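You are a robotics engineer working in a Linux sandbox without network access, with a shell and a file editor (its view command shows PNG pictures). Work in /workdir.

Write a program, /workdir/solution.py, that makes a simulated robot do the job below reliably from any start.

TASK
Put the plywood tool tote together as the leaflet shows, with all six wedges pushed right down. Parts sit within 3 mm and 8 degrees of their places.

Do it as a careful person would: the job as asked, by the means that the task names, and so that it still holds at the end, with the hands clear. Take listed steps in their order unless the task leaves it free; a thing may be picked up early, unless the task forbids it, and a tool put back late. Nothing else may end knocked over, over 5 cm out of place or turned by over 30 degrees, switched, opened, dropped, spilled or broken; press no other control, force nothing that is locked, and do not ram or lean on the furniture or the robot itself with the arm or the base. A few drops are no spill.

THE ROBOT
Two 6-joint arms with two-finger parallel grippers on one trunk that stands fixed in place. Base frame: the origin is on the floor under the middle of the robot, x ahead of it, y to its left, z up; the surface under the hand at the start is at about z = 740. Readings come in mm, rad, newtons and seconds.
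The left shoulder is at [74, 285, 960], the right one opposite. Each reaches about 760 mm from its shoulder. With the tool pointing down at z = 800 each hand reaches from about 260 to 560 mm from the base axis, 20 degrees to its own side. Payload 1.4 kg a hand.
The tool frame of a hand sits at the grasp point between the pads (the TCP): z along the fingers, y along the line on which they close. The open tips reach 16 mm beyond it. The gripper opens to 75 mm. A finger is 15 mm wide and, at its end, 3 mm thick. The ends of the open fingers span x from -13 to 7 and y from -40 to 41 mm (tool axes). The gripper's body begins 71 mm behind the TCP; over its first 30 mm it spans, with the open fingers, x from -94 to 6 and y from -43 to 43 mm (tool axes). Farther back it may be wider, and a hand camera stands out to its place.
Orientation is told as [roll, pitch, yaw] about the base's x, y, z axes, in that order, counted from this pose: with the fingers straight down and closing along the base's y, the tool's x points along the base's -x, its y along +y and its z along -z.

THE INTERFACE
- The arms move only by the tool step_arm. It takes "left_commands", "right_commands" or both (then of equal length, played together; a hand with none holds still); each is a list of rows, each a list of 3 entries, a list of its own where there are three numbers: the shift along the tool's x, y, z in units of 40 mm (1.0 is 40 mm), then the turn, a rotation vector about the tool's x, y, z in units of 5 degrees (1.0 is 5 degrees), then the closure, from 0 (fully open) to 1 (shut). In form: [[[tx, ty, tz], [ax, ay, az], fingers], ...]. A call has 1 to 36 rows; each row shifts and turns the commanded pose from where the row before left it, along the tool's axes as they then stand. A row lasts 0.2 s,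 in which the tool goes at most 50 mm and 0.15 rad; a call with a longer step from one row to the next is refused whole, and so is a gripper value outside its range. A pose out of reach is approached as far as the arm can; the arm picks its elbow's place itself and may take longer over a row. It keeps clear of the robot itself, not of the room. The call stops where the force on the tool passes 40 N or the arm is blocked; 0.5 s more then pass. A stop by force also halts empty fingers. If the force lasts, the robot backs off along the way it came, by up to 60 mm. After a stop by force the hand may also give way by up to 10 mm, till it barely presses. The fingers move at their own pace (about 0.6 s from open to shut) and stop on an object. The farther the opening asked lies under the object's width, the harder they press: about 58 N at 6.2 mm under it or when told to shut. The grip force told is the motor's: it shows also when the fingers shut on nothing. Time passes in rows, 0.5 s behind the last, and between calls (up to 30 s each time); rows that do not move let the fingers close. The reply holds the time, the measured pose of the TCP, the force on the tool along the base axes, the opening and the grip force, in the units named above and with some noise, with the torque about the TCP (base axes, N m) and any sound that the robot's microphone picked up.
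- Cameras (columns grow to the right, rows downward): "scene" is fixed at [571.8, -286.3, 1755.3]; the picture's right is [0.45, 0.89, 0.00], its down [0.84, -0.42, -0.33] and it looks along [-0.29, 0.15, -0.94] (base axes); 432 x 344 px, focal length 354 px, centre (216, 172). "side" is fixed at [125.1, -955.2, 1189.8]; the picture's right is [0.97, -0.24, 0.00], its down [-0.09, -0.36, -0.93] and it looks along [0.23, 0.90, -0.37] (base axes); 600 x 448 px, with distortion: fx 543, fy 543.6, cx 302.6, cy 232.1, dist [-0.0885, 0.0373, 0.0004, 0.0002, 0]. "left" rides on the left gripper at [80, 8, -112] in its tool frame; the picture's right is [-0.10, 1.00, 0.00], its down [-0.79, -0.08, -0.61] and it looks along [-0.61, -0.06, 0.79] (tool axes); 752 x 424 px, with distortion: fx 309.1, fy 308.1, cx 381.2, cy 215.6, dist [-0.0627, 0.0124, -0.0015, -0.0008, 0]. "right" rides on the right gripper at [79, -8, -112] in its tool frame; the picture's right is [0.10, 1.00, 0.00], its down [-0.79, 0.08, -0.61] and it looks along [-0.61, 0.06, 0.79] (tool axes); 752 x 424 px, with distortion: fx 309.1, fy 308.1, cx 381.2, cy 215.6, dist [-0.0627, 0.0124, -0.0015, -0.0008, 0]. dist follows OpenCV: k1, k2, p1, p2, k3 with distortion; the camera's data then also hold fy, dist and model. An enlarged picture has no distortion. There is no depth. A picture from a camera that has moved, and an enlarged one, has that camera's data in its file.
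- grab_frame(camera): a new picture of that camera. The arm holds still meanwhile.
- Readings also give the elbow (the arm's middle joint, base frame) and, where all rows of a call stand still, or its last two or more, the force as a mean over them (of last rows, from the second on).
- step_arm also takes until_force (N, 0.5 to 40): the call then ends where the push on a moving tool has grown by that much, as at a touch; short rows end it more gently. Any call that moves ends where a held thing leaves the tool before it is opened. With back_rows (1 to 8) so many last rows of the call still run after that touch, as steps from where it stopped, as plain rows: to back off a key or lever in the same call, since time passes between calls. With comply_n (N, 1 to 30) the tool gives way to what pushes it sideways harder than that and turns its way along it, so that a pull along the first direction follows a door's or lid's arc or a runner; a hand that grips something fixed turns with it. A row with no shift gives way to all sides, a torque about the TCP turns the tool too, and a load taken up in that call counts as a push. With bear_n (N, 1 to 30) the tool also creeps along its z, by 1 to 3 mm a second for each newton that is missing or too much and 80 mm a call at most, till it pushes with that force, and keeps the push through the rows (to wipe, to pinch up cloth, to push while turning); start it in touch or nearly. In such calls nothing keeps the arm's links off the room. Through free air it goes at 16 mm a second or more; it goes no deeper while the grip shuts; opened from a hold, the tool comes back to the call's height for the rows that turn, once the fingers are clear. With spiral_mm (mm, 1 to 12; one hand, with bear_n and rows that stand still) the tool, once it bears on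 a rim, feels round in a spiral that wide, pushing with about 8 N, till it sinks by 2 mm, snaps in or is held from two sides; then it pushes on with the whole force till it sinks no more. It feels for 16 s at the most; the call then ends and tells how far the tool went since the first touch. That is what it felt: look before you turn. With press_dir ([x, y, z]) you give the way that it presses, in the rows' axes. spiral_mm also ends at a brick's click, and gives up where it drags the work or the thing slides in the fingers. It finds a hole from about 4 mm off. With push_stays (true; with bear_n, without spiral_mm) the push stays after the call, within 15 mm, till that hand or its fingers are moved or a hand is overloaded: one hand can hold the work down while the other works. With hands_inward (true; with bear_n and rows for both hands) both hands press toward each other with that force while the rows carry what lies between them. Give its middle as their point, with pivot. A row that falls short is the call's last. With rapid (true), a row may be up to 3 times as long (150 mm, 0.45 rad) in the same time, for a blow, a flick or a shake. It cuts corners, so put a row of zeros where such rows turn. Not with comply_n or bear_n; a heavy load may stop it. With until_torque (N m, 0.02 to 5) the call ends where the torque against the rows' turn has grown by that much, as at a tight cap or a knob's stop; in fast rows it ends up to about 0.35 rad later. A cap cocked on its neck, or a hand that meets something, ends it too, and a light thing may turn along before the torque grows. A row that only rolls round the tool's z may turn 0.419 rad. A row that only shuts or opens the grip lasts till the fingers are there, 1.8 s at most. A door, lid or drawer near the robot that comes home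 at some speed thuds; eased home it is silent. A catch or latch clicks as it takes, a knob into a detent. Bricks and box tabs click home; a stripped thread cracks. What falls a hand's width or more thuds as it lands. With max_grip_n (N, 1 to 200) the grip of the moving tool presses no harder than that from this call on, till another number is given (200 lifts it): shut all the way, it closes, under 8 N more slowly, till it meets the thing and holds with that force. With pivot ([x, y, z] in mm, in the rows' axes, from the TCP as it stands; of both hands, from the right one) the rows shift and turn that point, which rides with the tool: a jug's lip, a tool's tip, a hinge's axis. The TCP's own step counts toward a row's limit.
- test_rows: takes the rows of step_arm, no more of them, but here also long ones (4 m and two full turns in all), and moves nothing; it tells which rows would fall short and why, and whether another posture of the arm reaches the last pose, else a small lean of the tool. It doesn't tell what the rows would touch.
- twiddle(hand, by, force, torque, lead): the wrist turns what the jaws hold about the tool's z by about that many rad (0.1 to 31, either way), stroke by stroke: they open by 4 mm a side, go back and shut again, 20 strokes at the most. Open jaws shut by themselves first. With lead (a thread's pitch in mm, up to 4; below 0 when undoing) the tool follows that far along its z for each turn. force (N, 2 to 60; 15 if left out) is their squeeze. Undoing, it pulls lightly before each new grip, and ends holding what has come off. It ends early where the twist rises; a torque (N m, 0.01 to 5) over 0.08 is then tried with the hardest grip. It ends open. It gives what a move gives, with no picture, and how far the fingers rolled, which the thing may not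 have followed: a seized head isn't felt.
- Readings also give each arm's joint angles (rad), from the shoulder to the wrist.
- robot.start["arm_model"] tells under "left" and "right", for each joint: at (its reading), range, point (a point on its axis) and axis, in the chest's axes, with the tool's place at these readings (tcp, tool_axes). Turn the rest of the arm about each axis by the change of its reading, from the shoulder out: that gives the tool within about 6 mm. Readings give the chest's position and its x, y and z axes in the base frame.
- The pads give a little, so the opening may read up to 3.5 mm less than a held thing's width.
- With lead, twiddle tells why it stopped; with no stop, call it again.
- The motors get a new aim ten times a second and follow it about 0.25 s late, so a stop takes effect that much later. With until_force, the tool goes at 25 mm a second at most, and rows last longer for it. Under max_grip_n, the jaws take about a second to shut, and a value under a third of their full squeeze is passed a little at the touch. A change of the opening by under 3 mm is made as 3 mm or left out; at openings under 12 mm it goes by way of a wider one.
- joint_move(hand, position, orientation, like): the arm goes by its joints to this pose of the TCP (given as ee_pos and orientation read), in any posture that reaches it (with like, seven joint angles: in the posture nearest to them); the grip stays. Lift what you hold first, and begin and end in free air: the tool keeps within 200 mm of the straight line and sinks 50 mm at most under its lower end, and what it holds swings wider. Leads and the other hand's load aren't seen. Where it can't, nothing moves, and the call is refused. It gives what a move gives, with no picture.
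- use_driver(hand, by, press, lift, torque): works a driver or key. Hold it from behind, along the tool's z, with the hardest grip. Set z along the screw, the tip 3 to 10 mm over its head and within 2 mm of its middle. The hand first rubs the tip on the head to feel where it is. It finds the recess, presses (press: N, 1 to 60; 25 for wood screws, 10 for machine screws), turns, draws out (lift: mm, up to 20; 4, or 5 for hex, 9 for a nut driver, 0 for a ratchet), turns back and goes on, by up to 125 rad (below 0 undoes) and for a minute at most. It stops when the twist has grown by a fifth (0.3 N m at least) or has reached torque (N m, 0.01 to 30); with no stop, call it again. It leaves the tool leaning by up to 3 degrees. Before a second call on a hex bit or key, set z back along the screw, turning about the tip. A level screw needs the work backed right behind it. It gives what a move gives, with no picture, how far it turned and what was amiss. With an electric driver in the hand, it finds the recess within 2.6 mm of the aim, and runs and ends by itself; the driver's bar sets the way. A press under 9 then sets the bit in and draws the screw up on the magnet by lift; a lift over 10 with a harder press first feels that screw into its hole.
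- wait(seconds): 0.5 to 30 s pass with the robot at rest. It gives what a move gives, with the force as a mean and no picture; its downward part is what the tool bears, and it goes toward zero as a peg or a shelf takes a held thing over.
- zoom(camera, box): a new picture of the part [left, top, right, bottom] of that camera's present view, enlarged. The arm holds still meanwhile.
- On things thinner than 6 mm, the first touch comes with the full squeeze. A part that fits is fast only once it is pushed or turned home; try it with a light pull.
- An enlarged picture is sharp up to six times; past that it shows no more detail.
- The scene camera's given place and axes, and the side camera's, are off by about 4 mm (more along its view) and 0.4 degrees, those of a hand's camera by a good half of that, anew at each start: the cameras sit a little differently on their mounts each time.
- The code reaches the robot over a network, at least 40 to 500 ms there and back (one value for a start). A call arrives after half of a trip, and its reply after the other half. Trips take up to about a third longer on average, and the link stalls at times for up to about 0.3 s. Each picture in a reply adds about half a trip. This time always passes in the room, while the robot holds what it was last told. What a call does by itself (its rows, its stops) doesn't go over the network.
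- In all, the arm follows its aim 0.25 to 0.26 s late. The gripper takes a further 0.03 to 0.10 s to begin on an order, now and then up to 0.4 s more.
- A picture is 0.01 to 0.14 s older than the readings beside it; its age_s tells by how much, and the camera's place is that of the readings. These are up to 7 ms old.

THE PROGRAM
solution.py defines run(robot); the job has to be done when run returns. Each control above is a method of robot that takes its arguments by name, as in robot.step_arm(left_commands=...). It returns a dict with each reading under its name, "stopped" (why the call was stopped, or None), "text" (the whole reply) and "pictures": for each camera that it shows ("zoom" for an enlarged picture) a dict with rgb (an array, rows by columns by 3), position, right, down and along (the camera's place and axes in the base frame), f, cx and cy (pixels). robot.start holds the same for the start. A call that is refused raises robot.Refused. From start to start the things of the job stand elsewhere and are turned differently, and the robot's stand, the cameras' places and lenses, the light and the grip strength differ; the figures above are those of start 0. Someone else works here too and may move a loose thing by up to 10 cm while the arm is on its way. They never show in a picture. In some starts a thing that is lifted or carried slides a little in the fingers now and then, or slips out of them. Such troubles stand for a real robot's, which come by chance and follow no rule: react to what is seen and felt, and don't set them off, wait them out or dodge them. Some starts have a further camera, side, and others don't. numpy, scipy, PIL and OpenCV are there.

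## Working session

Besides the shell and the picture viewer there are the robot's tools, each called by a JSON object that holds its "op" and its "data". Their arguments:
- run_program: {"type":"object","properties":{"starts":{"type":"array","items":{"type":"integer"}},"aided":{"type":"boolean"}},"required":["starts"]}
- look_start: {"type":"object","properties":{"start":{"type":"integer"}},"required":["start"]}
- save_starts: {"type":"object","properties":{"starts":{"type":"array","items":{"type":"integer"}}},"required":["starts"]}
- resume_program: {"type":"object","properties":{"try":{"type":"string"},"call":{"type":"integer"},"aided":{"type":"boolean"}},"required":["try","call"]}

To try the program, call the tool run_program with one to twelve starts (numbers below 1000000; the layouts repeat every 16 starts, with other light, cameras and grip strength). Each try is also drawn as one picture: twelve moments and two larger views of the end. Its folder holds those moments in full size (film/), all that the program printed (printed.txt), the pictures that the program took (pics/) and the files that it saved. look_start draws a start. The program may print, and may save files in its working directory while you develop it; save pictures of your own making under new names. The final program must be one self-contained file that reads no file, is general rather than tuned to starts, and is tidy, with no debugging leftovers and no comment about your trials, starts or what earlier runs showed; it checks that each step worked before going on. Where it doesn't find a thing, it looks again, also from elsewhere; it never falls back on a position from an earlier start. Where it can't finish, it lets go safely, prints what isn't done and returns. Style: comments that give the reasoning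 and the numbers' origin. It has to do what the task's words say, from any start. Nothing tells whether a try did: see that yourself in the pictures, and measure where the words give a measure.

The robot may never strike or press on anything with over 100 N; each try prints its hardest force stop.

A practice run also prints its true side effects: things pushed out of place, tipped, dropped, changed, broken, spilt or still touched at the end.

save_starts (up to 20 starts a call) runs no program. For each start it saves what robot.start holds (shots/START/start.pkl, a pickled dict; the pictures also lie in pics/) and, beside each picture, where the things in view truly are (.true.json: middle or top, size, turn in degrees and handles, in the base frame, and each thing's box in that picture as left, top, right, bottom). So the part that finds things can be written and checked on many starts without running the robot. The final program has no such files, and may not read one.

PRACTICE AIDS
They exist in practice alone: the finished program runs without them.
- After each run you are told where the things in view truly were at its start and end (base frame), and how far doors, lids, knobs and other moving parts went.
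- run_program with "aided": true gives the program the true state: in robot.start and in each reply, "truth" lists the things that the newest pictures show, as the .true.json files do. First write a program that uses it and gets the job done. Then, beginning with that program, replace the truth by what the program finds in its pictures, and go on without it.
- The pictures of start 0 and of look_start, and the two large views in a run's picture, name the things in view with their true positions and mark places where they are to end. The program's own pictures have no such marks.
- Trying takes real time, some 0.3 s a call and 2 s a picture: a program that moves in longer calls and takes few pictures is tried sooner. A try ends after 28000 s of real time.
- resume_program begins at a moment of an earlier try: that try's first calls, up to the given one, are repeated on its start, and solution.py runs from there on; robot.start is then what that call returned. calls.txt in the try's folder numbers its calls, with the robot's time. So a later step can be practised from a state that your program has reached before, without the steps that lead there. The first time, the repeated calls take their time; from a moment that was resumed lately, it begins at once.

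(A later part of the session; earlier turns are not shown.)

```bash
cd /workdir && cat src/f_find.py src/g_bench.py
```

```text
# ---------------------------------------------------------------------------
# Finding things whose place is not known
# ---------------------------------------------------------------------------

GRID = 3.0          # mm between the places tried
TURNS = 12          # directions into which edges are sorted


def edge_maps(picture, plane, xs, ys, known=None):
    """How much each grid point of the plane looks like an edge, for each direction of its normal.
    Known marks the pixels that don't count."""
    points = apply(plane, np.stack(list(np.meshgrid(xs, ys, indexing="ij")) + [np.zeros((len(xs), len(ys)))], -1))
    pixels, depth = picture.project(points)
    shown = picture.within(pixels, depth, 3)
    cell = GRID * picture.f[0] / np.median(depth[shown]) if shown.any() else 1.0
    shown &= known is None or picture.sample(known, pixels) == 0
    flat = picture.sample(cv2.GaussianBlur(picture.tones, (0, 0), max(0.3 * cell, 0.1)), pixels)
    gx, gy = np.gradient(flat, axis=(0, 1))
    xx, xy, yy = (gx * gx).sum(2), (gx * gy).sum(2), (gy * gy).sum(2)
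    maps = []
    for angle in np.arange(TURNS) * np.pi / TURNS:
        c, s = np.cos(angle), np.sin(angle)
        across = c * c * xx + 2 * c * s * xy + s * s * yy
        like = (across / (across + 0.04 ** 2) * (across / (xx + yy + 1e-9)) ** 4 * shown).astype(np.float32)
        like = cv2.dilate(like, np.ones((3, 3), np.uint8))
        # An edge counts for less where there are many, as on the leaflet.
        maps.append(np.round(100 * (like - cv2.blur(like, (13, 13)))).astype(np.int16))
    return maps


def best_matches(picture, planes, area, outlines, keep, known=None):
    """Tries each outline at each grid point of the area (x0, x1, y0, y1), and gives the best as number and place.
    An outline's rows are a point's x and y, its edge's direction, and the number of the plane that it lies in."""
    rim = int(np.abs(outlines[..., :2]).max() / GRID) + 2
    xs, ys = (np.arange(a - rim * GRID, b + rim * GRID, GRID) for a, b in (area[:2], area[2:]))
    maps = [layer for plane in planes for layer in edge_maps(picture, plane, xs, ys, known)]
    cells = np.round(outlines[..., :2] / GRID) + rim
    layers = np.round((outlines[..., 2] / np.pi + 0.5) * TURNS) % TURNS + TURNS * outlines[..., 3]
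    nx, ny = len(xs) - 2 * rim, len(ys) - 2 * rim
    best, which = np.full((nx, ny), -10 ** 4, np.int16), np.zeros((nx, ny), int)
    for number, rows in enumerate(np.dstack([cells, layers]).astype(int).tolist()):
        total = np.zeros((nx, ny), np.int16)
        for i, j, k in rows:
            total += maps[k][i:i + nx, j:j + ny]
        which[total > best] = number
        best = np.maximum(best, total)
    matches = []
    for _ in range(keep):
        i, j = np.unravel_index(best.argmax(), best.shape)
        matches.append((which[i, j], np.array([xs[i + rim], ys[j + rim], 0])))
        best[max(i - 3, 0):i + 4, max(j - 3, 0):j + 4] = -10 ** 4
    return matches


def likely_places(picture, members, area, turns, keep):
    """The best poses on the table, within the area and between two turns, for shapes at poses relative to one another."""
    bodies = [Body("", shape, T) for shape, T in members]
    rows = []
    for body in bodies:
        T, e = body.T, body.shape.edge
        e = np.hstack([apply(T, e[:, :3])] + [e[:, k:k + 3] @ T[:3, :3].T for k in (3, 6, 9)])
        rows.append(e[(np.abs(e[:, 5]) < 0.01) & (np.maximum(e[:, 8], e[:, 11]) > 0.4)])
    rows = np.vstack(rows)
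    rows = rows[unhidden(3000 * Z, rows[:, :3], bodies)]
    levels, counts = np.unique(rows[:, 2].round(), return_counts=True)
    levels = levels[counts >= 0.04 * len(rows)]
    rows = rows[np.isin(rows[:, 2].round(), levels)]
    rows = rows[np.random.default_rng(0).permutation(len(rows))[:110]]
    yaws = np.arange(*turns, 2 * GRID / norm(rows[:, :2], axis=1).max())
    outlines = np.array([np.c_[rows[:, :3] @ rot(Z * yaw)[:2].T, np.arctan2(rows[:, 4], rows[:, 3]) + yaw,
                               np.searchsorted(levels, rows[:, 2].round())] for yaw in yaws])
    planes = [pose((TABLE + z) * Z) for z in levels]
    return [flat_pose(x, y, TABLE, yaws[k]) for k, (x, y, _) in best_matches(picture, planes, area, outlines, keep)]


def turn_onto(a, b):
    """The least turn that takes direction a to direction b."""
    return rot(unit(cross(a, b)) * angle_between(a, b))


def slanted_places(picture, shape, point, reach, known, keep=10):
    """The best poses within reach of the point for a part whose face is turned by up to 66 degrees from the camera.
    The face's outline is sought in a plane square to the line of sight. It hardly tells which way the
    face slants, so each pose comes with its mirror image in that plane."""
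    eye = picture.camera.T[:3, 3]
    plane, far = pose(point, turn_onto(Z, eye - point)), norm(eye - point)
    e = shape.edge[np.maximum(shape.edge[:, 7], shape.edge[:, 10]) > 0.99]
    e = e[np.random.default_rng(0).permutation(len(e))[:70]]
    count = np.arange(120)      # slants that are spread evenly, as on a sunflower
    slants = np.arccos(1 - 0.6 * count / len(count))[:, None] * np.c_[np.cos(2.4 * count), np.sin(2.4 * count), 0 * count]
    spins = np.array([rot(Z * spin) @ rot(X * np.pi / 2) for spin in np.arange(0, 2 * np.pi, 2.5 * GRID / shape.radius)])
    turns = (Rotation.from_rotvec(slants).as_matrix()[:, None] @ spins).reshape(-1, 3, 3)
    points, along = ((rows @ turns.transpose(0, 2, 1)) for rows in (e[:, :3] - shape.middle, e[:, 3:6]))
    outlines = np.dstack([points[..., :2] * far / (far - points[..., 2:]), np.arctan2(along[..., 1], along[..., 0]), 0 * along[..., 0]])
    places = []
    for k, place in best_matches(picture, [plane], reach * np.array([-1, 1, -1, 1]), outlines, keep, known):
        middle = apply(plane, place)
        for turn in (turns[k], turns[k] * np.outer((1, 1, -1), (1, -1, 1))):
            R = turn_onto(eye - point, eye - middle) @ plane[:3, :3] @ turn
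            places.append(pose(middle - R @ shape.middle, R))
    return places


def redness(picture):
    """From -1 to 1: how far each pixel has the wedges' reddish brown rather than the table's tan."""
    r, g, b = cv2.split(np.log(cv2.GaussianBlur(picture.rgb.astype(np.float32), (0, 0), 1.0) + 6))
    # Light and shade move a colour along one line of these two ratios; the wedges lie 0.12 to 0.22 off it.
    off = (r - g) - 0.5 * (g - b)
    return np.clip((off - picture.camera.tan - 0.08) / 0.04, -1, 1)


def usual_tan(picture):
    r, g, b = cv2.split(np.log(cv2.GaussianBlur(picture.rgb.astype(np.float32), (0, 0), 1.0) + 6))
    return np.median(((r - g) - 0.5 * (g - b))[(r - g > 0.15) & (g - b > 0.15)])


def silhouette(picture, T, scale=1.0):
    """A wedge at T as a small mask, with the pixel of its upper left corner."""
    hulls = [picture.project(apply(T, solid))[0] * scale for solid in WEDGE.solids]
    corner = np.vstack(hulls).min(0).astype(int)
    mask = np.zeros(np.minimum(np.vstack(hulls).max(0).astype(int) - corner + 2, 2000)[::-1], np.uint8)
    for hull in hulls:
        cv2.fillConvexPoly(mask, cv2.convexHull(((hull - corner) * 16).astype(np.int32)), 1, shift=4)
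    return mask, corner


def covered(picture, poses):
    """Which pixels wedges at these poses cover."""
    mask = np.zeros(picture.size[::-1], np.uint8)
    for T in poses:
        for solid in WEDGE.solids:
            pixels, depth = picture.project(apply(T, solid))
            if depth.min() > 25:
                cv2.fillConvexPoly(mask, cv2.convexHull((pixels * 16).astype(np.int32)), 1, shift=4)
    return mask


def on_ray(picture, pixel, z):
    eye, ray = picture.camera.T[:3, 3], picture.rays([pixel])[0]
    return eye + ray * (z - eye[2]) / min(ray[2], -1e-3)


# How a loose part can stand or lie on a level: the turn, and the height of its frame.
WEDGE_LIES = [(np.eye(3), SHANK), (rot(Y * np.pi / 2), 6.0), (rot(X * np.pi / 2), 8.0)]
LIES = {BAR: [(np.eye(3), 8.0), (rot(X * np.pi / 2), 10.0)],
        **{panel: [(np.eye(3), 0.0), (rot(X * np.pi / 2), 4.5)] for panel in (END, SIDE, DIVIDER)}}


def wedge_guesses(picture, evidence, pixel, level):
    """For each way to lie on the level, the two poses near the pixel that cover most of the evidence."""
    scale = min(1.0, 1.5 * norm(on_ray(picture, pixel, level) - picture.camera.T[:3, 3]) / picture.f[0])
    reach = 70
    corner = (np.asarray(pixel) * scale).astype(int) - reach
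    patch = cv2.warpAffine(cv2.GaussianBlur(evidence, (0, 0), 0.4 / scale),
                           np.array([[scale, 0, -corner[0]], [0, scale, -corner[1]]]), (2 * reach, 2 * reach))
    guesses = []
    for k, (R, height) in list(enumerate(WEDGE_LIES))[int(level > TABLE):]:     # one that fell there won't stand
        rated = []
        for yaw in np.arange(0, 360 if k else 180, 10) * DEG:
            mask, at = silhouette(picture, pose(on_ray(picture, pixel, level + height), rot(Z * yaw) @ R), scale)
            if max(mask.shape) < 2 * reach:
                _, gain, _, place = cv2.minMaxLoc(cv2.matchTemplate(patch, mask.astype(np.float32), cv2.TM_CCORR))
                origin = on_ray(picture, pixel + (corner + place - at) / scale, level + height)
                rated.append((gain, yaw, pose(origin, rot(Z * yaw) @ R)))
        rated.sort(key=lambda r: -r[0])
        others = [r for r in rated if abs(np.sin((r[1] - rated[0][1]) / (2 if k else 1))) > 0.4]
        guesses += [r[2] for r in rated[:1] + others[:1]]
    return guesses


def leaflet_edge(picture, near, hiders):
    """The pose of the leaflet's lower edge: the line behind the point near where white paper begins."""
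    rgb = cv2.blur(picture.rgb.astype(np.float32), (2, 2)) + 6
    paper = (np.log(rgb[..., 0] / rgb[..., 2]) < 0.3) * np.clip(rgb.min(2) / np.percentile(rgb.min(2), 97), 0, 1)
    along, back = np.meshgrid(np.arange(-520, 521, 8.0), np.arange(0, 330, 3.0))
    best = (0, None)
    for yaw in np.arange(-24, 25, 1.5) * DEG:
        frame = flat_pose(near[0], near[1], TABLE, yaw)
        points = apply(frame, np.stack([back, along, 0 * back], -1))
        pixels, depth = picture.project(points)
        seen = picture.within(pixels, depth) & unhidden(picture.camera.T[:3, 3], points.reshape(-1, 3), hiders).reshape(back.shape)
        white = picture.sample(paper.astype(np.float32), pixels) * seen
        # Paper behind the line and none before it, over the leaflet's 420 mm.
        step = cv2.filter2D(white, -1, np.outer([-1] * 6 + [0] + [1, 1, 1, 0.5, 0.3, 0.2], np.ones(53)), borderType=cv2.BORDER_CONSTANT)
        i, j = np.unravel_index(step.argmax(), step.shape)
        best = max(best, (step[i, j] / 212, frame @ pose((back[i, j], along[i, j], 0))), key=lambda b: b[0])
    return best[1] if best[0] > 0.15 else None




def table_side(picture, near, start, hiders):
    """How far the table is seen to go on beyond y = start, away from the robot's middle: up to the
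    first line along x at which the tone changes, or at which the picture shows no more of it."""
    ys = start + np.sign(start) * np.arange(0, 400, 8.0)
    points = np.array([[(x, y, TABLE) for x in near + np.arange(20, 400, 10)] for y in ys])
    pixels, depth = picture.project(points)
    seen = picture.within(pixels, depth) & unhidden(picture.camera.T[:3, 3], points.reshape(-1, 3), hiders).reshape(depth.shape)
    tones = picture.sample(picture.tones, pixels)
    for k in range(2, len(ys)):
        both = seen[k] & seen[k - 2]
        if both.sum() < 6 or np.median(norm(tones[k, both] - tones[k - 2, both], axis=1)) > 0.08:
            break
    return ys[k - 2]


# ---------------------------------------------------------------------------
# The bench: what is known to be on it, looking at it, and moving over it
# ---------------------------------------------------------------------------

# What the joints' clearances leave a built-in part: mm along and degrees about its own axes.
PLAY = {END: ((0.5, 0.5, 0), (0.3, 0, 0.3)), SIDE: ((0.5, 0.6, 0.2), (0.7, 0, 0.3)), DIVIDER: ((0.6, 0.6, 0.2), (0.7, 0, 0.4)),
        BAR: ((1.0, 0.6, 0.4), (0, 0, 0.3)), WEDGE: ((0.4, 0.3, 0.3), (0, 0, 0))}


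def clearance(centres, radii, bodies, most=30.0, table=True):
    """The room, up to most, between each ball (poses, balls) and the table or any of the bodies."""
    points, radii = centres.reshape(-1, 3), np.tile(radii, len(centres))
    room = np.minimum(points[:, 2] - TABLE - radii, most) if table else np.full(len(points), float(most))
    low, high = points.min(0) - most - radii.max(), points.max(0) + most + radii.max()
    for body in bodies:
        T, shape = body.T, body.shape
        middle = apply(T, shape.middle)
        if norm(middle - np.clip(middle, low, high)) < shape.radius:
            local = apply(inv(T), points)
            near = np.maximum(shape.low - local, local - shape.high).max(1) - radii < most
            if near.any():
                room[near] = np.minimum(room[near], shape.distance(local[near]) - radii[near])
    return room.reshape(centres.shape[:2])


def travel_time(a, b):
    """A rough measure, in rad, of the way between angles."""
    return (np.abs(a - b) * (1.5, 1.5, 1.2, 1, 1, 1)).max(-1)


class Bench:
    def __init__(self, robot):
        start = robot.start
        self.robot = robot
        self.arms = left, right = Arm(robot, "left"), Arm(robot, "right")
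        left.other, right.other = right, left
        self.scene = Body("scene", None, camera_pose(start["pictures"]["scene"]))
        self.lenses = {name: lens_of(start["pictures"][name]) for name in ("scene", "left", "right")}
        self.trunk = Body("trunk", TRUNK, pose(start["chest position"]), margin=5)
        for camera in (self.scene, left.camera, right.camera):
            camera.tan = usual_tan(Picture(start["pictures"][camera.name], camera))
        self.things = []
        self.walls = []         # what the arms keep behind at either side of the table
        self.table_top = None   # the least and the greatest x and y at which the table surely is
        self.steps = []         # the seats of each step of the leaflet
        self.waiting = None     # a part that has been put down only to be taken in another grip
        self.missing = []       # parts that have gone astray, each where it was last known
        self.doubted = set()    # things that a picture has not shown in their place
        self.random = np.random.default_rng(0)

    # Looking

    def group(self, root):
        return [thing for thing in self.things if thing.rides_on(root)]

    def hiders(self):
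        return self.things + [self.trunk] + self.arms[0].bodies + self.arms[1].bodies

    def zoom_box(self, camera, points, margin):
        """The part of the camera's picture that holds the points with margin mm around them."""
        whole = Picture(self.lenses[camera.name], camera)
        pixels, depth = whole.project(np.atleast_2d(points))
        low, high = pixels.min(0), pixels.max(0)
        share = ((high - low + 2 * margin * whole.f / max(depth.min(), 50)) / whole.size).max()
        half = np.clip(share, 1 / 6, 1) * whole.size / 2        # a picture is sharp up to six times
        middle = np.clip((low + high) / 2, half, whole.size - half)
        return np.r_[middle - half, middle + half].round()

    def picture(self, camera, points=None, margin=30):
        if points is None:
            return Picture(self.robot.grab_frame(camera=camera.name)["pictures"][camera.name], camera)
        box = self.zoom_box(camera, points, margin).astype(int).tolist()
        return Picture(self.robot.zoom(camera=camera.name, box=box)["pictures"]["zoom"], camera)

    def imagined(self, camera, points=None, margin=30):
        lens = self.lenses[camera.name]
        if points is not None:
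            box = self.zoom_box(camera, points, margin)
            times = lens["size"][0] / (box[2] - box[0])
            lens = {"f": lens["f"] * times, "cx": (lens["cx"] - box[0]) * times, "cy": (lens["cy"] - box[1]) * times,
                    "size": lens["size"]}
        return Picture(lens, camera)

    def in_view(self, pictures):
        return [thing for thing in self.things if thing.shape is not LEAFLET and any(
            p.within(*p.project(apply(thing.T, thing.shape.outline))).sum() > 3 for p in pictures)]

    def count_seen(self, picture, body):
        """How many of the body's edge points the picture should show."""
        return len(Fit([picture], [body], self.hiders(), {}, 0)._points(picture)[0])

    def freedoms(self, pictures, shown, free):
        """Besides the free bodies, the hands are loose, the tote's parts have their play, and
        the things on the table are a little loose even where nothing has moved them."""
        bases = {t: on_table(t.slack, t.slack / 2) for t in self.things if t.parent is None and any(s.rides_on(t) for s in shown)}
        bases.update({t: loose(*PLAY[t.shape], t.T) for t in shown if t.home is not None})
        bases.update({a.hand: a.looseness() for a in self.arms if a.held in shown or any(p.camera is a.camera for p in pictures)})
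        return {**bases, **free}

    def fit(self, pictures, free=None, tries=2):
        """Puts the hands, the free bodies and all else in view where the pictures show them."""
        shown, free = self.in_view(pictures), free or {}
        if not shown:
            raise Trouble("nothing known is in view")
        for part in shown:
            if part.home is not None and part not in free:
                part.local = part.home
        bases = self.freedoms(pictures, shown, free)
        fit = Fit(pictures, shown, self.hiders(), bases, tries)
        pushed = {root: self.pushed_to(fit, root) for root in bases if root in self.things and root.parent is None}
        if any(T is not None for T in pushed.values()):
            fit.undo()
            for root, T in pushed.items():
                root.T = root.T if T is None else T
            fit = Fit(pictures, shown, self.hiders(), bases, tries)
        for arm in self.arms:
            if arm.hand in bases:
                span = fit.spans[fit.free.index(arm.hand)]
                arm.learn(bases[arm.hand], fit.z[span], fit.spread[span, span])
        if fit.agrees(shown, 100, 0.65):        # a fit that is good as a whole also shows what has gone from its place
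            self.doubted |= {t for t in shown if fit.seen(t)[0] >= 25 and fit.seen(t)[1] < 0.35}
            self.doubted -= {t for t in shown if fit.agrees([t], 25, 0.6)}
        return fit

    def pushed_to(self, fit, root):
        """Where a thing is, if the fit found few of its edges and clearly more are found up to 30 mm away.
        A few edges, or far ones, also fit in wrong places, so the new place has to be fixed to about a mm."""
        group = [thing for thing in fit.shown if thing.rides_on(root)]
        count, share = fit.seen(*group)
        if count < 25 or share > 0.7:
            return None
        wider = Fit(fit.pictures, group, self.hiders(), {root: on_table(11, 25 if root.shape is WEDGE else 4)}, 4)
        T = root.T
        wider.undo()
        sure = np.prod(wider.seen(*group)) > count * share + 15 and np.diag(wider.spread)[:2].max() < 0.11 ** 2
        return T if sure and wider.agrees(group, 25, max(share + 0.15, 0.62)) else None

    # Moving

    def obstacles(self, arm, but=(), other=True):
        bodies = [t for t in self.things if t is not arm.held and t not in but] + [self.trunk] + self.walls
        return bodies + arm.other.bodies if other else [b for b in bodies if b is not arm.other.held]

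    def room(self, arm, q, bodies, table=True):
        """The least room round the arm and what it holds, at each of the angles q."""
        return clearance(*arm.balls(q, arm.opening), bodies, table=table).min(1)

    def raised(self, arm, q, height):
        """Angles that have the hand so much higher, drawn in as far as that needs."""
        T = forward(q, arm.foot)[0]
        inward = unit((arm.foot - T[:3, 3]) * (1, 1, 0))
        tried = inverse(np.array([shifted(T, height * Z + back * inward) for back in range(0, 200, 20)]), arm.foot)
        good = spare(tried) > min(spare(q), 5 * DEG) - DEG
        return tried[good.argmax()] if good.any() else q

    def escape(self, arm, q, bodies):
        """Steps of a few mm out of a tight place, each the best of many for room and height, till 45 mm are free."""
        def merit(qs):
            room = clearance(*arm.balls(qs, arm.opening), bodies, 50).min(1)
            return room + 0.25 * forward(qs, arm.foot)[0][:, 2, 3], room

        steps = [q]
        while len(steps) < 25 and merit(steps[-1][None])[1][0] < 45:
            tried = steps[-1] + self.random.uniform(-1, 1, (120, 6)) * np.array([1, 1, 1.5, 2, 2, 3]) * DEG
            tried = np.vstack([steps[-1], tried[spare(tried) > min(spare(steps[-1]), 3 * DEG)]])
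            steps.append(tried[merit(tried)[0].argmax()])
        return steps

    def is_clear(self, arm, corners, bodies):
        """Whether the way through the corners keeps 20 mm clear, or gains room from where it begins and ends."""
        path = np.vstack([corners[0]] + [np.linspace(a, b, int(travel_time(a, b) / (2.5 * DEG)) + 2)[1:]
                                         for a, b in zip(corners, corners[1:])])
        gone = np.r_[0, np.cumsum(travel_time(path[1:], path[:-1]))]
        if arm.held:        # if it slips out, it is to fall onto the table
            ahead = (forward(path, arm.foot)[0] @ arm.held.local)[:, 0] @ (*arm.held.shape.middle, 1)
            if ahead.min() < min(ahead[0], ahead[-1], self.table_top[0, 0] + 70) - 15:
                return False
        room = self.room(arm, path, bodies)
        return (room >= np.minimum(np.minimum(room[0] + 60 * gone, room[-1] + 60 * (gone[-1] - gone)), 20) - 1).all()

    def route(self, arm, goal, bodies):
        """Corners of a free way by the joints, or None. The straight way is tried first, then ever
        higher ones; then the same from outside the tight places at either end, and with detours."""
        if self.is_clear(arm, [arm.q, goal], bodies):
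            return [goal]
        for tight in (False, True):
            out, back = (self.escape(arm, q, bodies) if tight else [q] for q in (arm.q, goal))
            ways = [[out[-1], self.raised(arm, out[-1], a), self.raised(arm, back[-1], b), back[-1]]
                    for a, b in itertools.product((0, 50, 110, 190), repeat=2)]
            detours = [way[:2] + [(way[1] + way[2]) / 2 + self.random.normal(0, (0.35, 0.4, 0.3, 0.4, 0.4, 0.5))] + way[2:]
                       for way in ways * 12 * tight]
            for options in (ways, [way for way in detours if spare(way[2]) > 0.1]):
                for way in sorted(options, key=lambda w: travel_time(np.array(w[1:]), np.array(w[:-1])).sum()):
                    if self.is_clear(arm, way, bodies):
                        return out[1:] + way[1:-1] + back[::-1]
        return None

    def go_by(self, arm, corners):
        if not corners:
            raise Trouble(f"the {arm.side} arm has no free way")
        must(arm.follow(corners, lambda qs: self.room(arm, qs, self.obstacles(arm))))

    def travel(self, arm, goal, unseen=()):
        """Takes the arm to the angles, after sending the other away if that is in the way."""
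        bodies = self.obstacles(arm) + list(unseen)
        corners = self.room(arm, goal, arm.other.bodies, table=False)[0] > 20 and self.route(arm, goal, bodies)
        if not corners and not arm.other.busy:
            self.park(arm.other)
            corners = self.route(arm, goal, bodies)
        self.go_by(arm, corners)

    def park(self, arm, swing=15):
        """Draws the arm in with the fingers down, 280 mm over the table, swung so far to its own side."""
        goal = np.array([arm.sign * swing, -20, 105, 85, 0, 0]) * DEG
        if arm.held:        # with a load it stays over the table, as far to that side as it can
            options = DEG * np.array([(arm.sign * a, -20 + 15 * k, 105 - 11 * k, 85 - 13 * k, 0, 0)
                                      for a in range(60, -31, -10) for k in range(5)])
            places = (forward(options, arm.foot)[0] @ arm.held.local @ (*arm.held.shape.middle, 1))[:, :2]
            able = ((places > self.table_top[0] + 70) & (places < self.table_top[1] - 70)).all(1)
            able &= self.room(arm, options, self.obstacles(arm)) > 25
            goal = options[able.argmax()] if able.any() else arm.q
        if travel_time(arm.q, goal) > 4 * DEG:
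            self.go_by(arm, self.route(arm, goal, self.obstacles(arm)))

    def viewpoints(self, arm, point, near, far, lowest):
        """Angles at which the hand's camera has the point in the free part of its picture."""
        count = 6000
        low, high = (-np.pi, lowest * DEG, -np.pi, -20 * DEG, -22 * DEG), (np.pi, np.pi / 2, np.pi, 0, 22 * DEG)
        azimuth, height, spin, tip, pan = self.random.uniform(low, high, (count, 5)).T
        toward = Rotation.from_euler("ZYZ", np.c_[azimuth, np.pi / 2 + height, spin])
        T = np.tile(np.eye(4), (count, 1, 1))
        T[:, :3, :3] = (toward * Rotation.from_euler("XY", np.c_[tip, pan])).as_matrix()
        T[:, :3, 3] = point - toward.apply(Z) * self.random.uniform(near, far, (count, 1))
        q = arm.reach(T @ inv(arm.camera.local))
        return q[spare(q) > 10 * DEG]

    def best_of(self, arm, options, is_free, cost, count=30):
        """Of the first options that are free, taken by their nearness, the one whose cost
        is least while the arm is imagined there."""
        way = travel_time(options, arm.q)
        order = np.argsort(way + self.random.uniform(0, 1.5, len(way)))
        best, rated = (np.inf, None), 0
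        for chunk in np.array_split(order[:1200], 40):
            for k in chunk[is_free(options[chunk])] if len(chunk) and rated < count else []:
                arm.show(options[k])
                best = min(best, (cost() + 0.15 * way[k], k), key=lambda b: b[0])
                rated += 1
        arm.show(arm.q, arm.aim - arm.q)
        return None if best[1] is None else options[best[1]]

    def go_and_see(self, arm, points, near, far, lowest=45, unknown=0):
        """Brings the hand's camera to where it sees most of the points. Things not found yet may be so high."""
        def missed():
            view = self.imagined(arm.camera)
            seen = view.within(*view.project(points), 15) & unhidden(arm.camera.T[:3, 3], points, self.hiders())
            return 4 * (1 - seen.mean())

        if arm.opening < 75 and not arm.held:
            arm.set_opening(75)
        unseen = [Body("", Shape([box(150, 900, -700, 700, TABLE - 50, TABLE + unknown)]))] if unknown else []
        bodies = self.obstacles(arm, other=arm.other.busy) + unseen
        q = self.best_of(arm, self.viewpoints(arm, points.mean(0), near, far, lowest),
                         lambda qs: self.room(arm, qs, bodies) > 25, missed, 60)
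        if q is None:
            raise Trouble(f"the {arm.side} camera can't get a view")
        self.travel(arm, q, unseen)
        return self.picture(arm.camera)
```

```bash
cd /workdir && cat src/h_survey.py
```

```text
# ---------------------------------------------------------------------------
# Taking stock of the bench
# ---------------------------------------------------------------------------

WORK_AREA = np.array([165, 760, -620, 620])     # what the arms can reach of the table
# What the arms keep out of at either side; a parked hand may swing over its lower part.
WALL = Shape([box(150, 1000, -200, 200, 0, TABLE + 250), box(150, 1000, -80, 80, TABLE + 250, 1500)])
HOLDER_SLOTS = {END: 55.0, SIDE: 0.0, DIVIDER: -55.0}


def corners_of(bodies):
    return np.vstack([apply(b.T, b.shape.corners) for b in bodies])


def around(point, reach):
    """The part of the work area within reach of the point."""
    area = np.repeat(point[:2], 2) + reach * np.array([-1, 1, -1, 1])
    return np.clip(area, np.repeat(WORK_AREA[::2], 2), np.repeat(WORK_AREA[1::2], 2))


class Survey(Bench):
    def of(self, shape):
        return [thing for thing in self.things if thing.shape is shape]

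    def overview(self):
        for arm in self.arms:
            if not arm.busy:
                self.park(arm, 105)
        return self.picture(self.scene)

    def hand_view(self, arm, points, near=260, unknown=0):
        """A picture of the points by the hand's camera, with the hand's pose put right by it."""
        picture = self.go_and_see(arm, points, near, near + 80, 50, unknown)
        if self.in_view([picture]):
            self.fit([picture], tries=3)
        return picture

    def hand_views(self, area, unknown):
        """Pictures by the hands' cameras that together cover the area, from its middle outward."""
        spots = [np.linspace(a, b, 2 * int((b - a) / 300) + 3)[1::2] for a, b in (area[:2], area[2:])]
        middle = area.reshape(2, 2).mean(1)
        for x, y in sorted(itertools.product(*spots), key=lambda spot: norm(spot - middle)):
            points = np.array([(x + a, y + b, TABLE) for a in (-100, 0, 100) for b in (-100, 0, 100)])
            for arm in sorted(self.arms, key=lambda a: -a.sign * y):
                try:
                    if not arm.held:
                        yield self.hand_view(arm, points, 340, unknown)
                        break
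                except Trouble:
                    pass

    def spot(self, picture, group, area, turns):
        """Looks for a group of bodies, the first of which carries the others, in the picture."""
        root, before = group[0], group[0].T
        lie = inv(flat_pose(*before[:2, 3], TABLE, heading(before)))
        members = [(body.shape, lie @ body.T) for body in group]
        new = [body for body in group if body not in self.things]
        places = [place @ members[0][1] for place in likely_places(picture, members, area, turns, 8)]
        places = [T for T in places if self.is_vacant(root.shape, T)] if root.shape in LIES else places
        self.things += new
        for root.T in places[:4]:
            zoom = self.picture(picture.camera, corners_of(group), 40)
            if Fit([zoom], group, self.hiders(), {root: on_table(8, 3)}).agrees(group, 60, 0.55):
                self.fit([zoom], {root: on_table(2, 1)})
                return zoom
        root.T = before
        self.things = [thing for thing in self.things if thing not in new]
        return None

    def survey(self):
        self.things = []
        overview = self.overview()
        self.floor, self.block, self.rest = Body("floor", FLOOR), Body("block", BLOCK), Body("rest", REST)
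        self.bar = Body("bar", BAR, pose(27 * Z), self.rest)
        wanted = [(group, WORK_AREA, (0, np.pi)) for group in ([self.floor], [self.block], [self.rest, self.bar])]
        for half in ((60, 620), (-620, -60)):
            holder = Body("holder", HOLDER)
            panels = [Body(name, shape, pose((0, y, 9)), holder)
                      for name, (shape, y) in zip(("end", "side", "divider"), HOLDER_SLOTS.items())]
            wanted.append(([holder] + panels, np.r_[WORK_AREA[:2], half], (0, 2 * np.pi)))
        for group, _, _ in wanted:
            group[0].T = pose(TABLE * Z)
        zooms = [zoom for zoom in (self.spot(overview, *want) for want in wanted) if zoom]
        if not zooms:
            raise Trouble("none of the parts is to be seen")
        roots = [thing for thing in self.things if thing.parent is None]
        self.fit(zooms, {self.scene: loose((4, 4, 6), 0.4), **{root: on_table(6, 1) for root in roots}})
        behind = max(thing.T[0, 3] for thing in roots if thing.shape is not HOLDER)
        hiders = [Body("", body.shape, body.T, margin=3) for body in self.hiders()]      # as they stood for the overview
        edge = leaflet_edge(overview, (behind, np.mean([root.T[1, 3] for root in roots])), hiders)
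        self.things += [Body("leaflet", LEAFLET, edge)] if edge is not None else []
        for group, area, turns in wanted:
            if group[0] not in self.things and not any(self.spot(p, group, area, turns) for p in self.hand_views(area, 165)):
                raise Trouble(f"the {group[0].name} is not to be seen")
        if self.floor.T[1, 0] < 0:      # from here on the floor's x points to the robot's left
            self.floor.T = self.floor.T @ HALF_TURN
        # The table stands square to the robot and comes at least as near as what stands on it.
        feet = corners_of([self.block] + self.of(HOLDER))
        near = feet[:, 0].min()
        sides = [table_side(overview, near, y, hiders) for y in (feet[:, 1].min(), feet[:, 1].max())]
        self.table_top = np.array([(near, sides[0] + 40), (WORK_AREA[1], sides[1] - 40)])
        # Other furniture stands close beside the table, which ends some 250 mm beyond the holders.
        self.walls = [Body("wall", WALL, pose(Y * y)) for y in (feet[:, 1].min() - 460, feet[:, 1].max() + 460)]
        stretch = np.array([(x, y, 20) for x in np.linspace(-200, 200, 9) for y in (-60, 0, 60)])
        stretch = apply(self.block.T, stretch)
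        self.spot_wedges(self.picture(self.scene, stretch, 10))
        for arm in self.arms:
            self.spot_wedges(self.hand_view(arm, stretch[arm.sign * (stretch[:, 1] - stretch[:, 1].mean()) > -60], unknown=50))
        self.find_wedges(self.block.T[:3, 3])

    def lose(self, part):
        part.ride_on(None)
        part.home = None
        self.things.remove(part)
        self.missing.append(part)
        for seat in itertools.chain(*self.steps):
            seat.part = None if seat.part is part else seat.part

    # Wedges

    def find_wedges(self, near, count=6):
        """Looks on, first round the point near, till so many wedges are known."""
        def views():
            yield self.overview()
            yield from self.hand_views(around(near, 140), 50)
            yield from self.hand_views(WORK_AREA, 50)

        pictures = views()
        while len(self.of(WEDGE)) < count:
            picture = next(pictures, None)
            if picture is None:
                raise Trouble("a wedge is not to be found")
            self.spot_wedges(picture)

    def unexplained(self, picture):
        """The picture's redness, but for the wedges that are known."""
        known = covered(picture, [wedge.T for wedge in self.of(WEDGE)])
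        return redness(picture) * (1 - cv2.dilate(known, np.ones((5, 5), np.uint8)))

    def spot_wedges(self, picture):
        """Takes a close look at each red patch of the picture and adds the wedges that it finds."""
        tried = np.zeros(picture.size[::-1], np.uint8)
        eye, leaflets = picture.camera.T[:3, 3], self.of(LEAFLET)
        while len(self.of(WEDGE)) < 6:
            red = cv2.morphologyEx((self.unexplained(picture) > 0.3).astype(np.uint8), cv2.MORPH_OPEN, np.ones((2, 2)))
            patches = []
            for k, (*_, size) in enumerate((found := cv2.connectedComponentsWithStats(red * (1 - tried)))[2][1:], 1):
                point = on_ray(picture, found[3][k], TABLE + 25)
                area = size * (norm(point - eye) / picture.f[0]) ** 2       # a head's top has 192 square mm
                if (80 < area < 5000 and (np.abs(around(point, 0)[::2] - point[:2]) < 25).all()
                        and unhidden(eye, point[None], leaflets + [self.trunk])[0]):
                    patches.append((min(area, 300), k))
            if not patches:
                return
            patch = (found[1] == max(patches)[1]).astype(np.uint8)
            pixel = cv2.minMaxLoc(cv2.distanceTransform(patch, cv2.DIST_L2, 3))[3]
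            wedge = self.identify(picture.camera, on_ray(picture, pixel, TABLE + 25))
            tried |= cv2.circle(patch * (wedge is None), pixel, 2, 1, -1).astype(np.uint8)

    def identify(self, camera, point):
        """Adds the wedge that the camera sees toward the point, if a close picture shows clearly how it lies."""
        picture = self.picture(camera, point, 45)
        eye, pixel = camera.T[:3, 3], picture.project(point)[0]
        evidence = self.unexplained(picture)
        # Where something stands before the place, a lack of red says nothing.
        grid = np.mgrid[0:picture.size[1]:4, 0:picture.size[0]:4]
        rays = picture.rays(grid[::-1].reshape(2, -1).T)
        free = unhidden(eye, eye + rays / norm(rays, axis=1)[:, None] * norm(point - eye), self.hiders())
        free = cv2.resize(free.reshape(grid.shape[1:]).astype(np.float32), tuple(picture.size.tolist()))
        evidence = np.maximum(evidence, -free)
        hole = loose((0.8, 0.6, 0), (1.5, 1.5, 4), self.block.T)
        guesses = [(T, self.block, hole) for T in self.free_holes()
                   if norm(cross(apply(T, 13 * Z) - eye, unit(point - eye))) < 45]
        for level in TABLE + np.array([0, 9, 28, DECK_Z]):
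            if self.bears(on_ray(picture, pixel, level + 8), level, 25):
                guesses += [(T, None, on_table(1.5, 6)) for T in wedge_guesses(picture, evidence, pixel, level)
                            if self.bears(apply(T, 8 * Z), level, 2) and self.is_vacant(WEDGE, T)]
        best = (0, None)
        for T, parent, play in guesses:
            wedge = Body("wedge", WEDGE, T)
            fit = Fit([picture], [wedge], self.hiders() + [wedge], {wedge: play}, 1)
            mask = covered(picture, [wedge.T]) > 0
            gain = evidence[mask].sum() * (norm(point - eye) / picture.f[0]) ** 2
            clear = fit.agrees([wedge], 22, 0.5) and evidence[mask].sum() > 0.5 * np.abs(evidence[mask]).sum()
            # Being in a hole explains the same patch with fewer free numbers.
            rating = gain + 15 * fit.score + 100 * bool(parent)
            if rating > best[0]:
                wedge.ride_on(parent)
                best = (rating, wedge if clear and gain > 120 else None)
        if best[1]:
            self.things.append(best[1])
        return best[1]

    def free_holes(self):
        holes = [self.block.T @ pose((x, 0, 28)) for x in BLOCK_HOLES]
        return [T for T in holes if all(norm(wedge.T[:3, 3] - T[:3, 3]) > 10 for wedge in self.of(WEDGE))]

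    def bears(self, point, level, reach):
        """Whether there is a surface at that level within reach of the point."""
        under = np.array([(*point[:2], level - 2)]) + reach * np.array([(0, 0, 0), X, -X, Y, -Y])
        return level == TABLE or any(((t.shape.distance(apply(inv(t.T), under)) < 0) &
                                      (t.shape.distance(apply(inv(t.T), under + 4 * Z)) > 0)).any() for t in self.things)

    def is_vacant(self, shape, T):
        return clearance(apply(shifted(T, 3 * Z), shape.outline)[None], np.zeros(len(shape.outline)), self.things).min() > -3
```

```bash
cd /workdir && sed -n 1,240p src/i_plan.py
```

```text
# ---------------------------------------------------------------------------
# Choosing a hand and a grasp
# ---------------------------------------------------------------------------

# T is the hand in the part's frame and width the part's between the pads; come and span are the same
# before the fingers shut. They come and go wider than the part by gape. Depth is the way from where
# the fingertips first pass the part.
GRASP = np.dtype([("T", float, (4, 4)), ("width", float), ("come", float, (4, 4)), ("span", float),
                  ("gape", float), ("depth", float), ("cost", float)])


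def pinches(shape, tips, axis, width, leans, cost, down=-Z, gape=16.0):
    """Grasps that close along axis with the fingertips at one of the tips, turned about that axis
    by leans (degrees) from the direction down. Those are left out where the part is in the hand's way."""
    grasps = []
    for tip, lean, y in itertools.product(np.array(tips, float), leans, (axis, -axis)):
        z = rot(axis * lean * DEG) @ down
        backs = np.arange(160.0)
        depth = backs[shape.distance(tip - np.outer(backs, z)) < 5].max()
        T = pose(tip - FINGERTIP * z, np.c_[cross(y, z), y, z])
        grasps.append((T, width, T, width, gape, depth, cost(tip, lean)))
    grasps = np.array(grasps, GRASP)
    centres, radii = hand_balls(width + 2.0, len(grasps))
    room = shape.distance(carried(grasps["T"], centres).reshape(-1, 3)).reshape(len(grasps), -1) - 1.2 * radii
    return grasps[room.min(1) > 0.5]


def bar_grasps(axis, width, down, depth, rolls):
    """Far out the hand can only point outward, so it may come rolled round the bar. The shutting
    pads roll the bar flat, unless they come within some 13 degrees of its diagonal."""
    flat = pinches(BAR, [x * X + depth * down for x in (-124, 124)], axis, width, range(-60, 61, 10),
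                   lambda tip, lean: abs(lean) / 100 + 0.2 - depth / 30, down)
    grasps, rolls = np.tile(flat, len(rolls)), np.repeat(rolls, len(flat)) * DEG
    grasps["come"][:, :3] = Rotation.from_rotvec(np.outer(rolls, X)).as_matrix() @ grasps["T"][:, :3]
    grasps["span"] = width * np.cos(rolls) + (36 - width) * np.abs(np.sin(rolls))
    grasps["cost"] += 2 * np.abs(rolls)
    return grasps


def edge_grasps(shape, xs, z, axis, width, gape):
    return np.concatenate([pinches(shape, [(x, 2 * s, z) for x in xs], axis, width, range(-50, 51, 10),
                                   lambda tip, lean: abs(lean) / 60 + abs(tip[0]) / 150 + 3 / gape, s * Y, gape) for s in (1, -1)])


def backed(hands, way):
    """Hand poses drawn back along the fingers."""
    hands = hands.copy()
    hands[..., :3, 3] -= np.asarray(way)[..., None] * hands[..., :3, 2]
    return hands


def upright(tip, lean):
    return tip[2] / 60 + abs(tip[0]) / 60 + abs(lean) / 100


# The fingertips touch first, so they are put near the line of the push that seats the part.
GRASPS = {
    FLOOR: pinches(FLOOR, [(x, y, 24) for x in (-131, 131) for y in (-TENON_Y, TENON_Y)], Y, 26, range(-60, 61, 10),
                   lambda tip, lean: abs(lean) / 100),
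    END: pinches(END, [(0, 0, z) for z in (70, 85, 100)], Y, 9, range(-50, 51, 10), upright),
    # Far out the hand has to lean out of a side's plane; it then holds the tooth between the two upper slots.
    SIDE: np.concatenate([pinches(SIDE, [(x, 0, z) for x in (-60, 0, 60) for z in (22, 32)], Y, 9, range(-60, 61, 10), upright),
                          pinches(SIDE, [(0, 0, 39)], X, 56.6, range(-55, 56, 5), lambda tip, lean: 1.2 + abs(lean) / 50, gape=5.5)]),
    DIVIDER: pinches(DIVIDER, [(0, 0, 22), (0, 0, 32)], Y, 9, range(-60, 61, 10), upright),
    BAR: np.concatenate([bar_grasps(Y, 20, -Z, 6, [0, -13, 13, -26, 26]), bar_grasps(Y, 20, -Z, 1, [0]),
                         bar_grasps(Z, 16, Y, 6, [-22, -30, -38]), bar_grasps(Z, 16, -Y, 6, [22, 30, 38])]),
    WEDGE: np.concatenate([pinches(WEDGE, [(x, 0, z) for x in (-3, 0, 3) for z in (10, 16)], Y, 16, range(-100, 101, 5),
                                   lambda tip, lean: tip[2] / 30 + abs(tip[0]) / 10),
                           pinches(WEDGE, [(0, y, z) for y in (-3, 0, 3) for z in (10, 16)], X, 12, range(-130, 131, 5),
                                   lambda tip, lean: tip[2] / 30 + abs(tip[1]) / 10)] +
                          # One that lies close to something may have to be taken by either end of its head.
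                          [pinches(WEDGE, [(0, 0, 3), (0, 0, 23)], axis, width, [s * a for s in (1, -1) for a in range(70, 131, 10)],
                                   lambda tip, lean: 1.2) for axis, width in ((Y, 16), (X, 12))])}
# A part that lies flat is taken by its edges, 2.5 mm over the table, and then passed to the other hand.
# Where it is too wide for that, a finger goes into a slot or a mortise.
EDGE_GRASPS = {
    END: np.concatenate([edge_grasps(END, (-30, 30), 11.6, Z, 23.2, 8), edge_grasps(END, (-70.25, 70.25), 80, X, 19.5, 5.5)]),
    SIDE: np.concatenate([edge_grasps(SIDE, (-75, -55, 0, 55, 75), 27, Z, 54, 16), edge_grasps(SIDE, [0], 43, X, 56.6, 5.5),
                          edge_grasps(SIDE, (-115.25, 115.25), 11, X, 11.5, 5.5)]),
    DIVIDER: np.concatenate([edge_grasps(DIVIDER, (-40, 40), 27, Z, 54, 16), edge_grasps(DIVIDER, (-66.25, 66.25), 11, X, 11.5, 5.5)]),
    BAR: edge_grasps(BAR, (-80, 0, 80), 0, Z, 16, 16)}
HOVER = 35.0    # how far from the part they wait for the first look

# For each kind of seat: the part's points that have to meet their openings, the mm left to go
# at each such meeting, and the newtons that push it home, try after try.
JOINTS = {"end": ([(-TENON_Y, 0, 30), (TENON_Y, 0, 30)], [38], (5, 7, 8)),
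          "wedge": ([(0, 0, -SHANK)], [SHANK], (12, 18, 26)),
          "side": ([(-END_X, 0, 0), (END_X, 0, 0)], [54, 27], (4, 8, 14)),
          "divider": ([(-SIDE_Y, 0, 0), (SIDE_Y, 0, 0)], [54, 27], (4, 8, 14)),
          "bar": ([(138, 0, 0)], [247, 38], (0, 0, 0, 0, 0)),
          "block": ([(0, 0, -SHANK)], [SHANK], (2, 5)),
          "holder": ([(-30, 0, 0), (30, 0, 0)], [16], (2, 5)),
          "rest": ([(-70, 0, 0), (70, 0, 0)], [0], (1.5,)),
          "table": ([(0, 0, 0)], [0], (1.5,))}
# A part may go in askew, which gains the arm 4 mm of reach a degree, and be let go before it
# binds. The height that it turns about; then degrees of tilt and of yaw, and the mm left to go.
WEDGE_ASKEW = (-5, [(tilt, yaw, min(abs(tilt) + 1.3 * abs(yaw), 14) * (abs(tilt) > 3 or yaw != 0))
                    for tilt in (-3, 0, 3, 6, 9, 12) for yaw in (0, -4, 4, -8, 8)])
ASKEW = {"wedge": WEDGE_ASKEW, "block": WEDGE_ASKEW, "bar": (0, [(0, 0, 0), (2, 0, 0), (4, 0, 0)]),
         "rest": (0, [(0, 0, 0), (0, 0, 4)] + [(s * tilt, 0, tilt / 8) for tilt in (13, 26, 35) for s in (1, -1)])}
# What the ends sweep as they go on, with room for the hands, in the floor's frame.
BUILDING_ROOM = Shape([box(-182, 182, -96, 96, -100, 250)])


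class Seat:
    """Where a part belongs on a body, and the straight way (in that body's axes) by which it gets there."""

    def __init__(self, kind, shape, on, local, way=-Z, left=0.0, cost=0.0):
        self.kind, self.shape, self.on, self.local, self.way = kind, shape, on, local, way
        keys, self.gates, self.pushes = JOINTS[kind]
        self.keys = np.array(keys, float) * (np.sign(local[:3, 0] @ way) if kind == "bar" else 1)
        self.depth, self.left, self.cost = self.gates[0], left, cost
        self.part, self.tries = None, 0

    def is_done(self):
        return self.part is not None and self.part.home is not None

    def aside(self):
        """Where a part waits beside its way in: an end clear of the table, a wedge clear of the end."""
        return 8.0 * Z * (self.kind == "end") + 6 * np.sign(self.local[0, 3]) * self.on.T[:3, 0] * (self.kind == "wedge")

    def facing(self, part):
        """The seat, straight, for the part the way round that it is."""
        return max(self.ways()[:2], key=lambda way: np.trace(way.at()[:3, :3].T @ part.T[:3, :3]))

    def direction(self):
        return self.on.T[:3, :3] @ self.way

    def at(self, short=0.0):
        return shifted(self.on.T @ self.local, -short * self.direction())

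    def ways(self):
        """The seat with the part either way round, straight first and then ever more askew."""
        height, options = ASKEW.get(self.kind, (0, [(0, 0, 0)]))
        outward = np.sign(self.on.T[0, 1]) * X      # turning about this swings the part's foot away from the robot
        ways = []
        for tilt, yaw, left in options:
            turn = (outward * tilt + Z * yaw) * DEG
            T = twisted(self.local, np.r_[0, 0, 0, turn], apply(self.local, height * Z))
            cost = abs(tilt) / (5 if self.depth else 20) + abs(yaw) / 4 + 0.5 * bool(left)
            way = rot(turn) @ self.way if self.depth else self.way
            ways += [Seat(self.kind, self.shape, self.on, T @ half, way, left, cost) for half in (np.eye(4), HALF_TURN)]
        return sorted(ways, key=lambda way: way.cost)


class Planner(Survey):
    def strain(self, arm, hands, opening, bodies, allow):
        """How ill each hand pose suits the arm: near 0 with room all round, infinite where it doesn't fit.
        The margins that are asked for shrink as allow goes from 0 to 1."""
        cost = np.full(len(hands), np.inf)
        q = arm.reach(hands)
        left = spare(q) / DEG
        able = left > 5 - 4 * allow
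        if able.any():
            centres, radii = arm.balls(q[able], np.broadcast_to(opening, len(hands))[able], load=False)
            # The fingertips are placed by sight; farther from them, errors of angle add up.
            need = 1.2 + 0.06 * norm(centres - carried(hands[able], FINGERTIP * Z[None]), axis=2)
            room = (clearance(centres, radii, bodies) - np.minimum(need, 14)).min(1)
            cost[able] = np.where(room > -2.5 * allow, np.exp(-np.maximum(room, -3) / 4), np.inf) + 1.5 * np.exp(-(left[able] - 5) / 10)
        return cost

    def rate(self, arm, stages, bodies, allow=0.0):
        """The worst strain over the stages, each hand poses and openings."""
        worst = np.zeros(len(stages[0][0]))
        for hands, opening in stages:
            k = np.isfinite(worst)
            if k.any():
                worst[k] = np.maximum(worst[k], self.strain(arm, hands[k], np.broadcast_to(opening, len(k))[k], bodies, allow))
        return worst

    def downward(self, count, lean):
        """Random hand poses at the origin, with the fingers within so many degrees of straight down."""
        hands = np.tile(np.eye(4), (count, 1, 1))
        angles = self.random.uniform((-180, 180 - lean, -180), 180, (count, 3))
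        hands[:, :3, :3] = Rotation.from_euler("ZYZ", angles, degrees=True).as_matrix()
        return hands

    def is_blind(self, arm, hands, point, bodies):
        """At which of the hand poses the bodies hide the point from the hand's camera."""
        return ~unhidden(point, (hands @ arm.camera.local)[:, :3, 3], bodies)

    def rate_taking(self, arm, part, grasps, allow=0.0):
        hands, wide = part.T @ grasps["come"], grasps["span"] + grasps["gape"]
        stages = [(backed(hands, share * (grasps["depth"] + HOVER)), wide) for share in (0, 1, 0.33, 0.67)]
        stages += [(shifted(hands, up * Z), grasps["width"]) for up in (15, 30)]
        bodies = self.obstacles(arm, [part], other=False)
        costs = self.rate(arm, stages, bodies, allow)
        if part.shape is WEDGE:     # it is small enough to be hidden altogether
            costs += sum(2.5 * self.is_blind(arm, poses, apply(part.T, 16 * Z) + 4 * Z, bodies) for poses, _ in stages[:2])
        return costs

    def rate_seating(self, arm, part, way, grasps, allow=0.0):
        hands = way.at(way.left) @ grasps["T"]
        stages = [(backed(hands, share * (grasps["depth"] + 15)), grasps["width"] + grasps["gape"]) for share in (0, 1, 0.5)]
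        stages += [(way.at(short) @ grasps["T"], grasps["width"]) for short in np.linspace(way.left, way.depth + 15, 4)[1:]]
        bodies = self.obstacles(arm, [part], other=False)
        costs = self.rate(arm, stages, bodies, allow)
        if way.kind in ("wedge", "block"):
            # The camera should see the tip over its hole; within 20 degrees of the wedge's axis the head hides it.
            over = way.at(SHANK + 6)
            eyes = (grasps["T"] @ arm.camera.local)[:, :3, 3] + SHANK * Z
            costs += 1.5 * self.is_blind(arm, over @ grasps["T"], apply(over, -SHANK * Z), bodies)
            costs += 0.6 * (eyes[:, 2] > np.cos(20 * DEG) * norm(eyes, axis=1))
        if way.kind == "bar":       # it is pushed from its rear end, and in a grip in which it can't roll
            costs[(grasps["T"][:, 0, 3] * way.keys[0, 0] > 0) | (grasps["span"] > grasps["width"] + 3.5)] = np.inf
        return 1.5 * costs + way.cost

    def shunning(self, arm, hands):
        """A cost for hand poses within some 50 mm and 20 degrees of one at which a move has failed."""
        costs = np.zeros(len(hands))
        for T in arm.failures:
            squared_angle = 3 - (hands[:, :3, :3] * T[:3, :3]).sum((1, 2))
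            costs += 2.5 * np.exp(-(norm(hands[:, :3, 3] - T[:3, 3], axis=1) / 50) ** 2 - squared_angle / (20 * DEG) ** 2)
        return costs

    def plan(self, parts, seats, allow=0.0):
        """For each part and seat that one grip can join: cost, arm, grasp, and the way into the seat."""
        plans, grasps = {}, GRASPS[seats[0].shape] if seats else None
        takings = [np.array([self.rate_taking(arm, part, grasps, allow) + self.shunning(arm, part.T @ grasps["come"]) for part in parts])
                   + grasps["cost"] for arm in self.arms] if parts and seats else []
        for seat in seats:
            for way in seat.ways():
                for arm, taking in zip(self.arms, takings):
                    # Grasps that can't better any plan so far are not rated.
                    best = np.array([plans.get((part, seat), (np.inf,))[0] for part in parts])
                    able = (taking + way.cost + 0.5 < np.minimum(best, best.min() + 3)[:, None]).any(0)
                    if able.any():
                        costs = (taking[:, able] + self.rate_seating(arm, parts[0], way, grasps[able], allow) +
                                 self.shunning(arm, way.at() @ grasps["T"][able]))
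                        for part, row, least in zip(parts, costs, best):
                            if row.min() < least:
                                plans[part, seat] = (row.min(), arm, grasps[able][row.argmin()], way)
        return plans

    def hole_seats(self):
        return [Seat("block", WEDGE, self.block, inv(self.block.T) @ T) for T in self.free_holes()]

    def seats(self):
        """The leaflet's steps 2 to 7; within a step the order is free, and the bar may go in from either end."""
        floor, across = self.floor, rot(Z * np.pi / 2)
```

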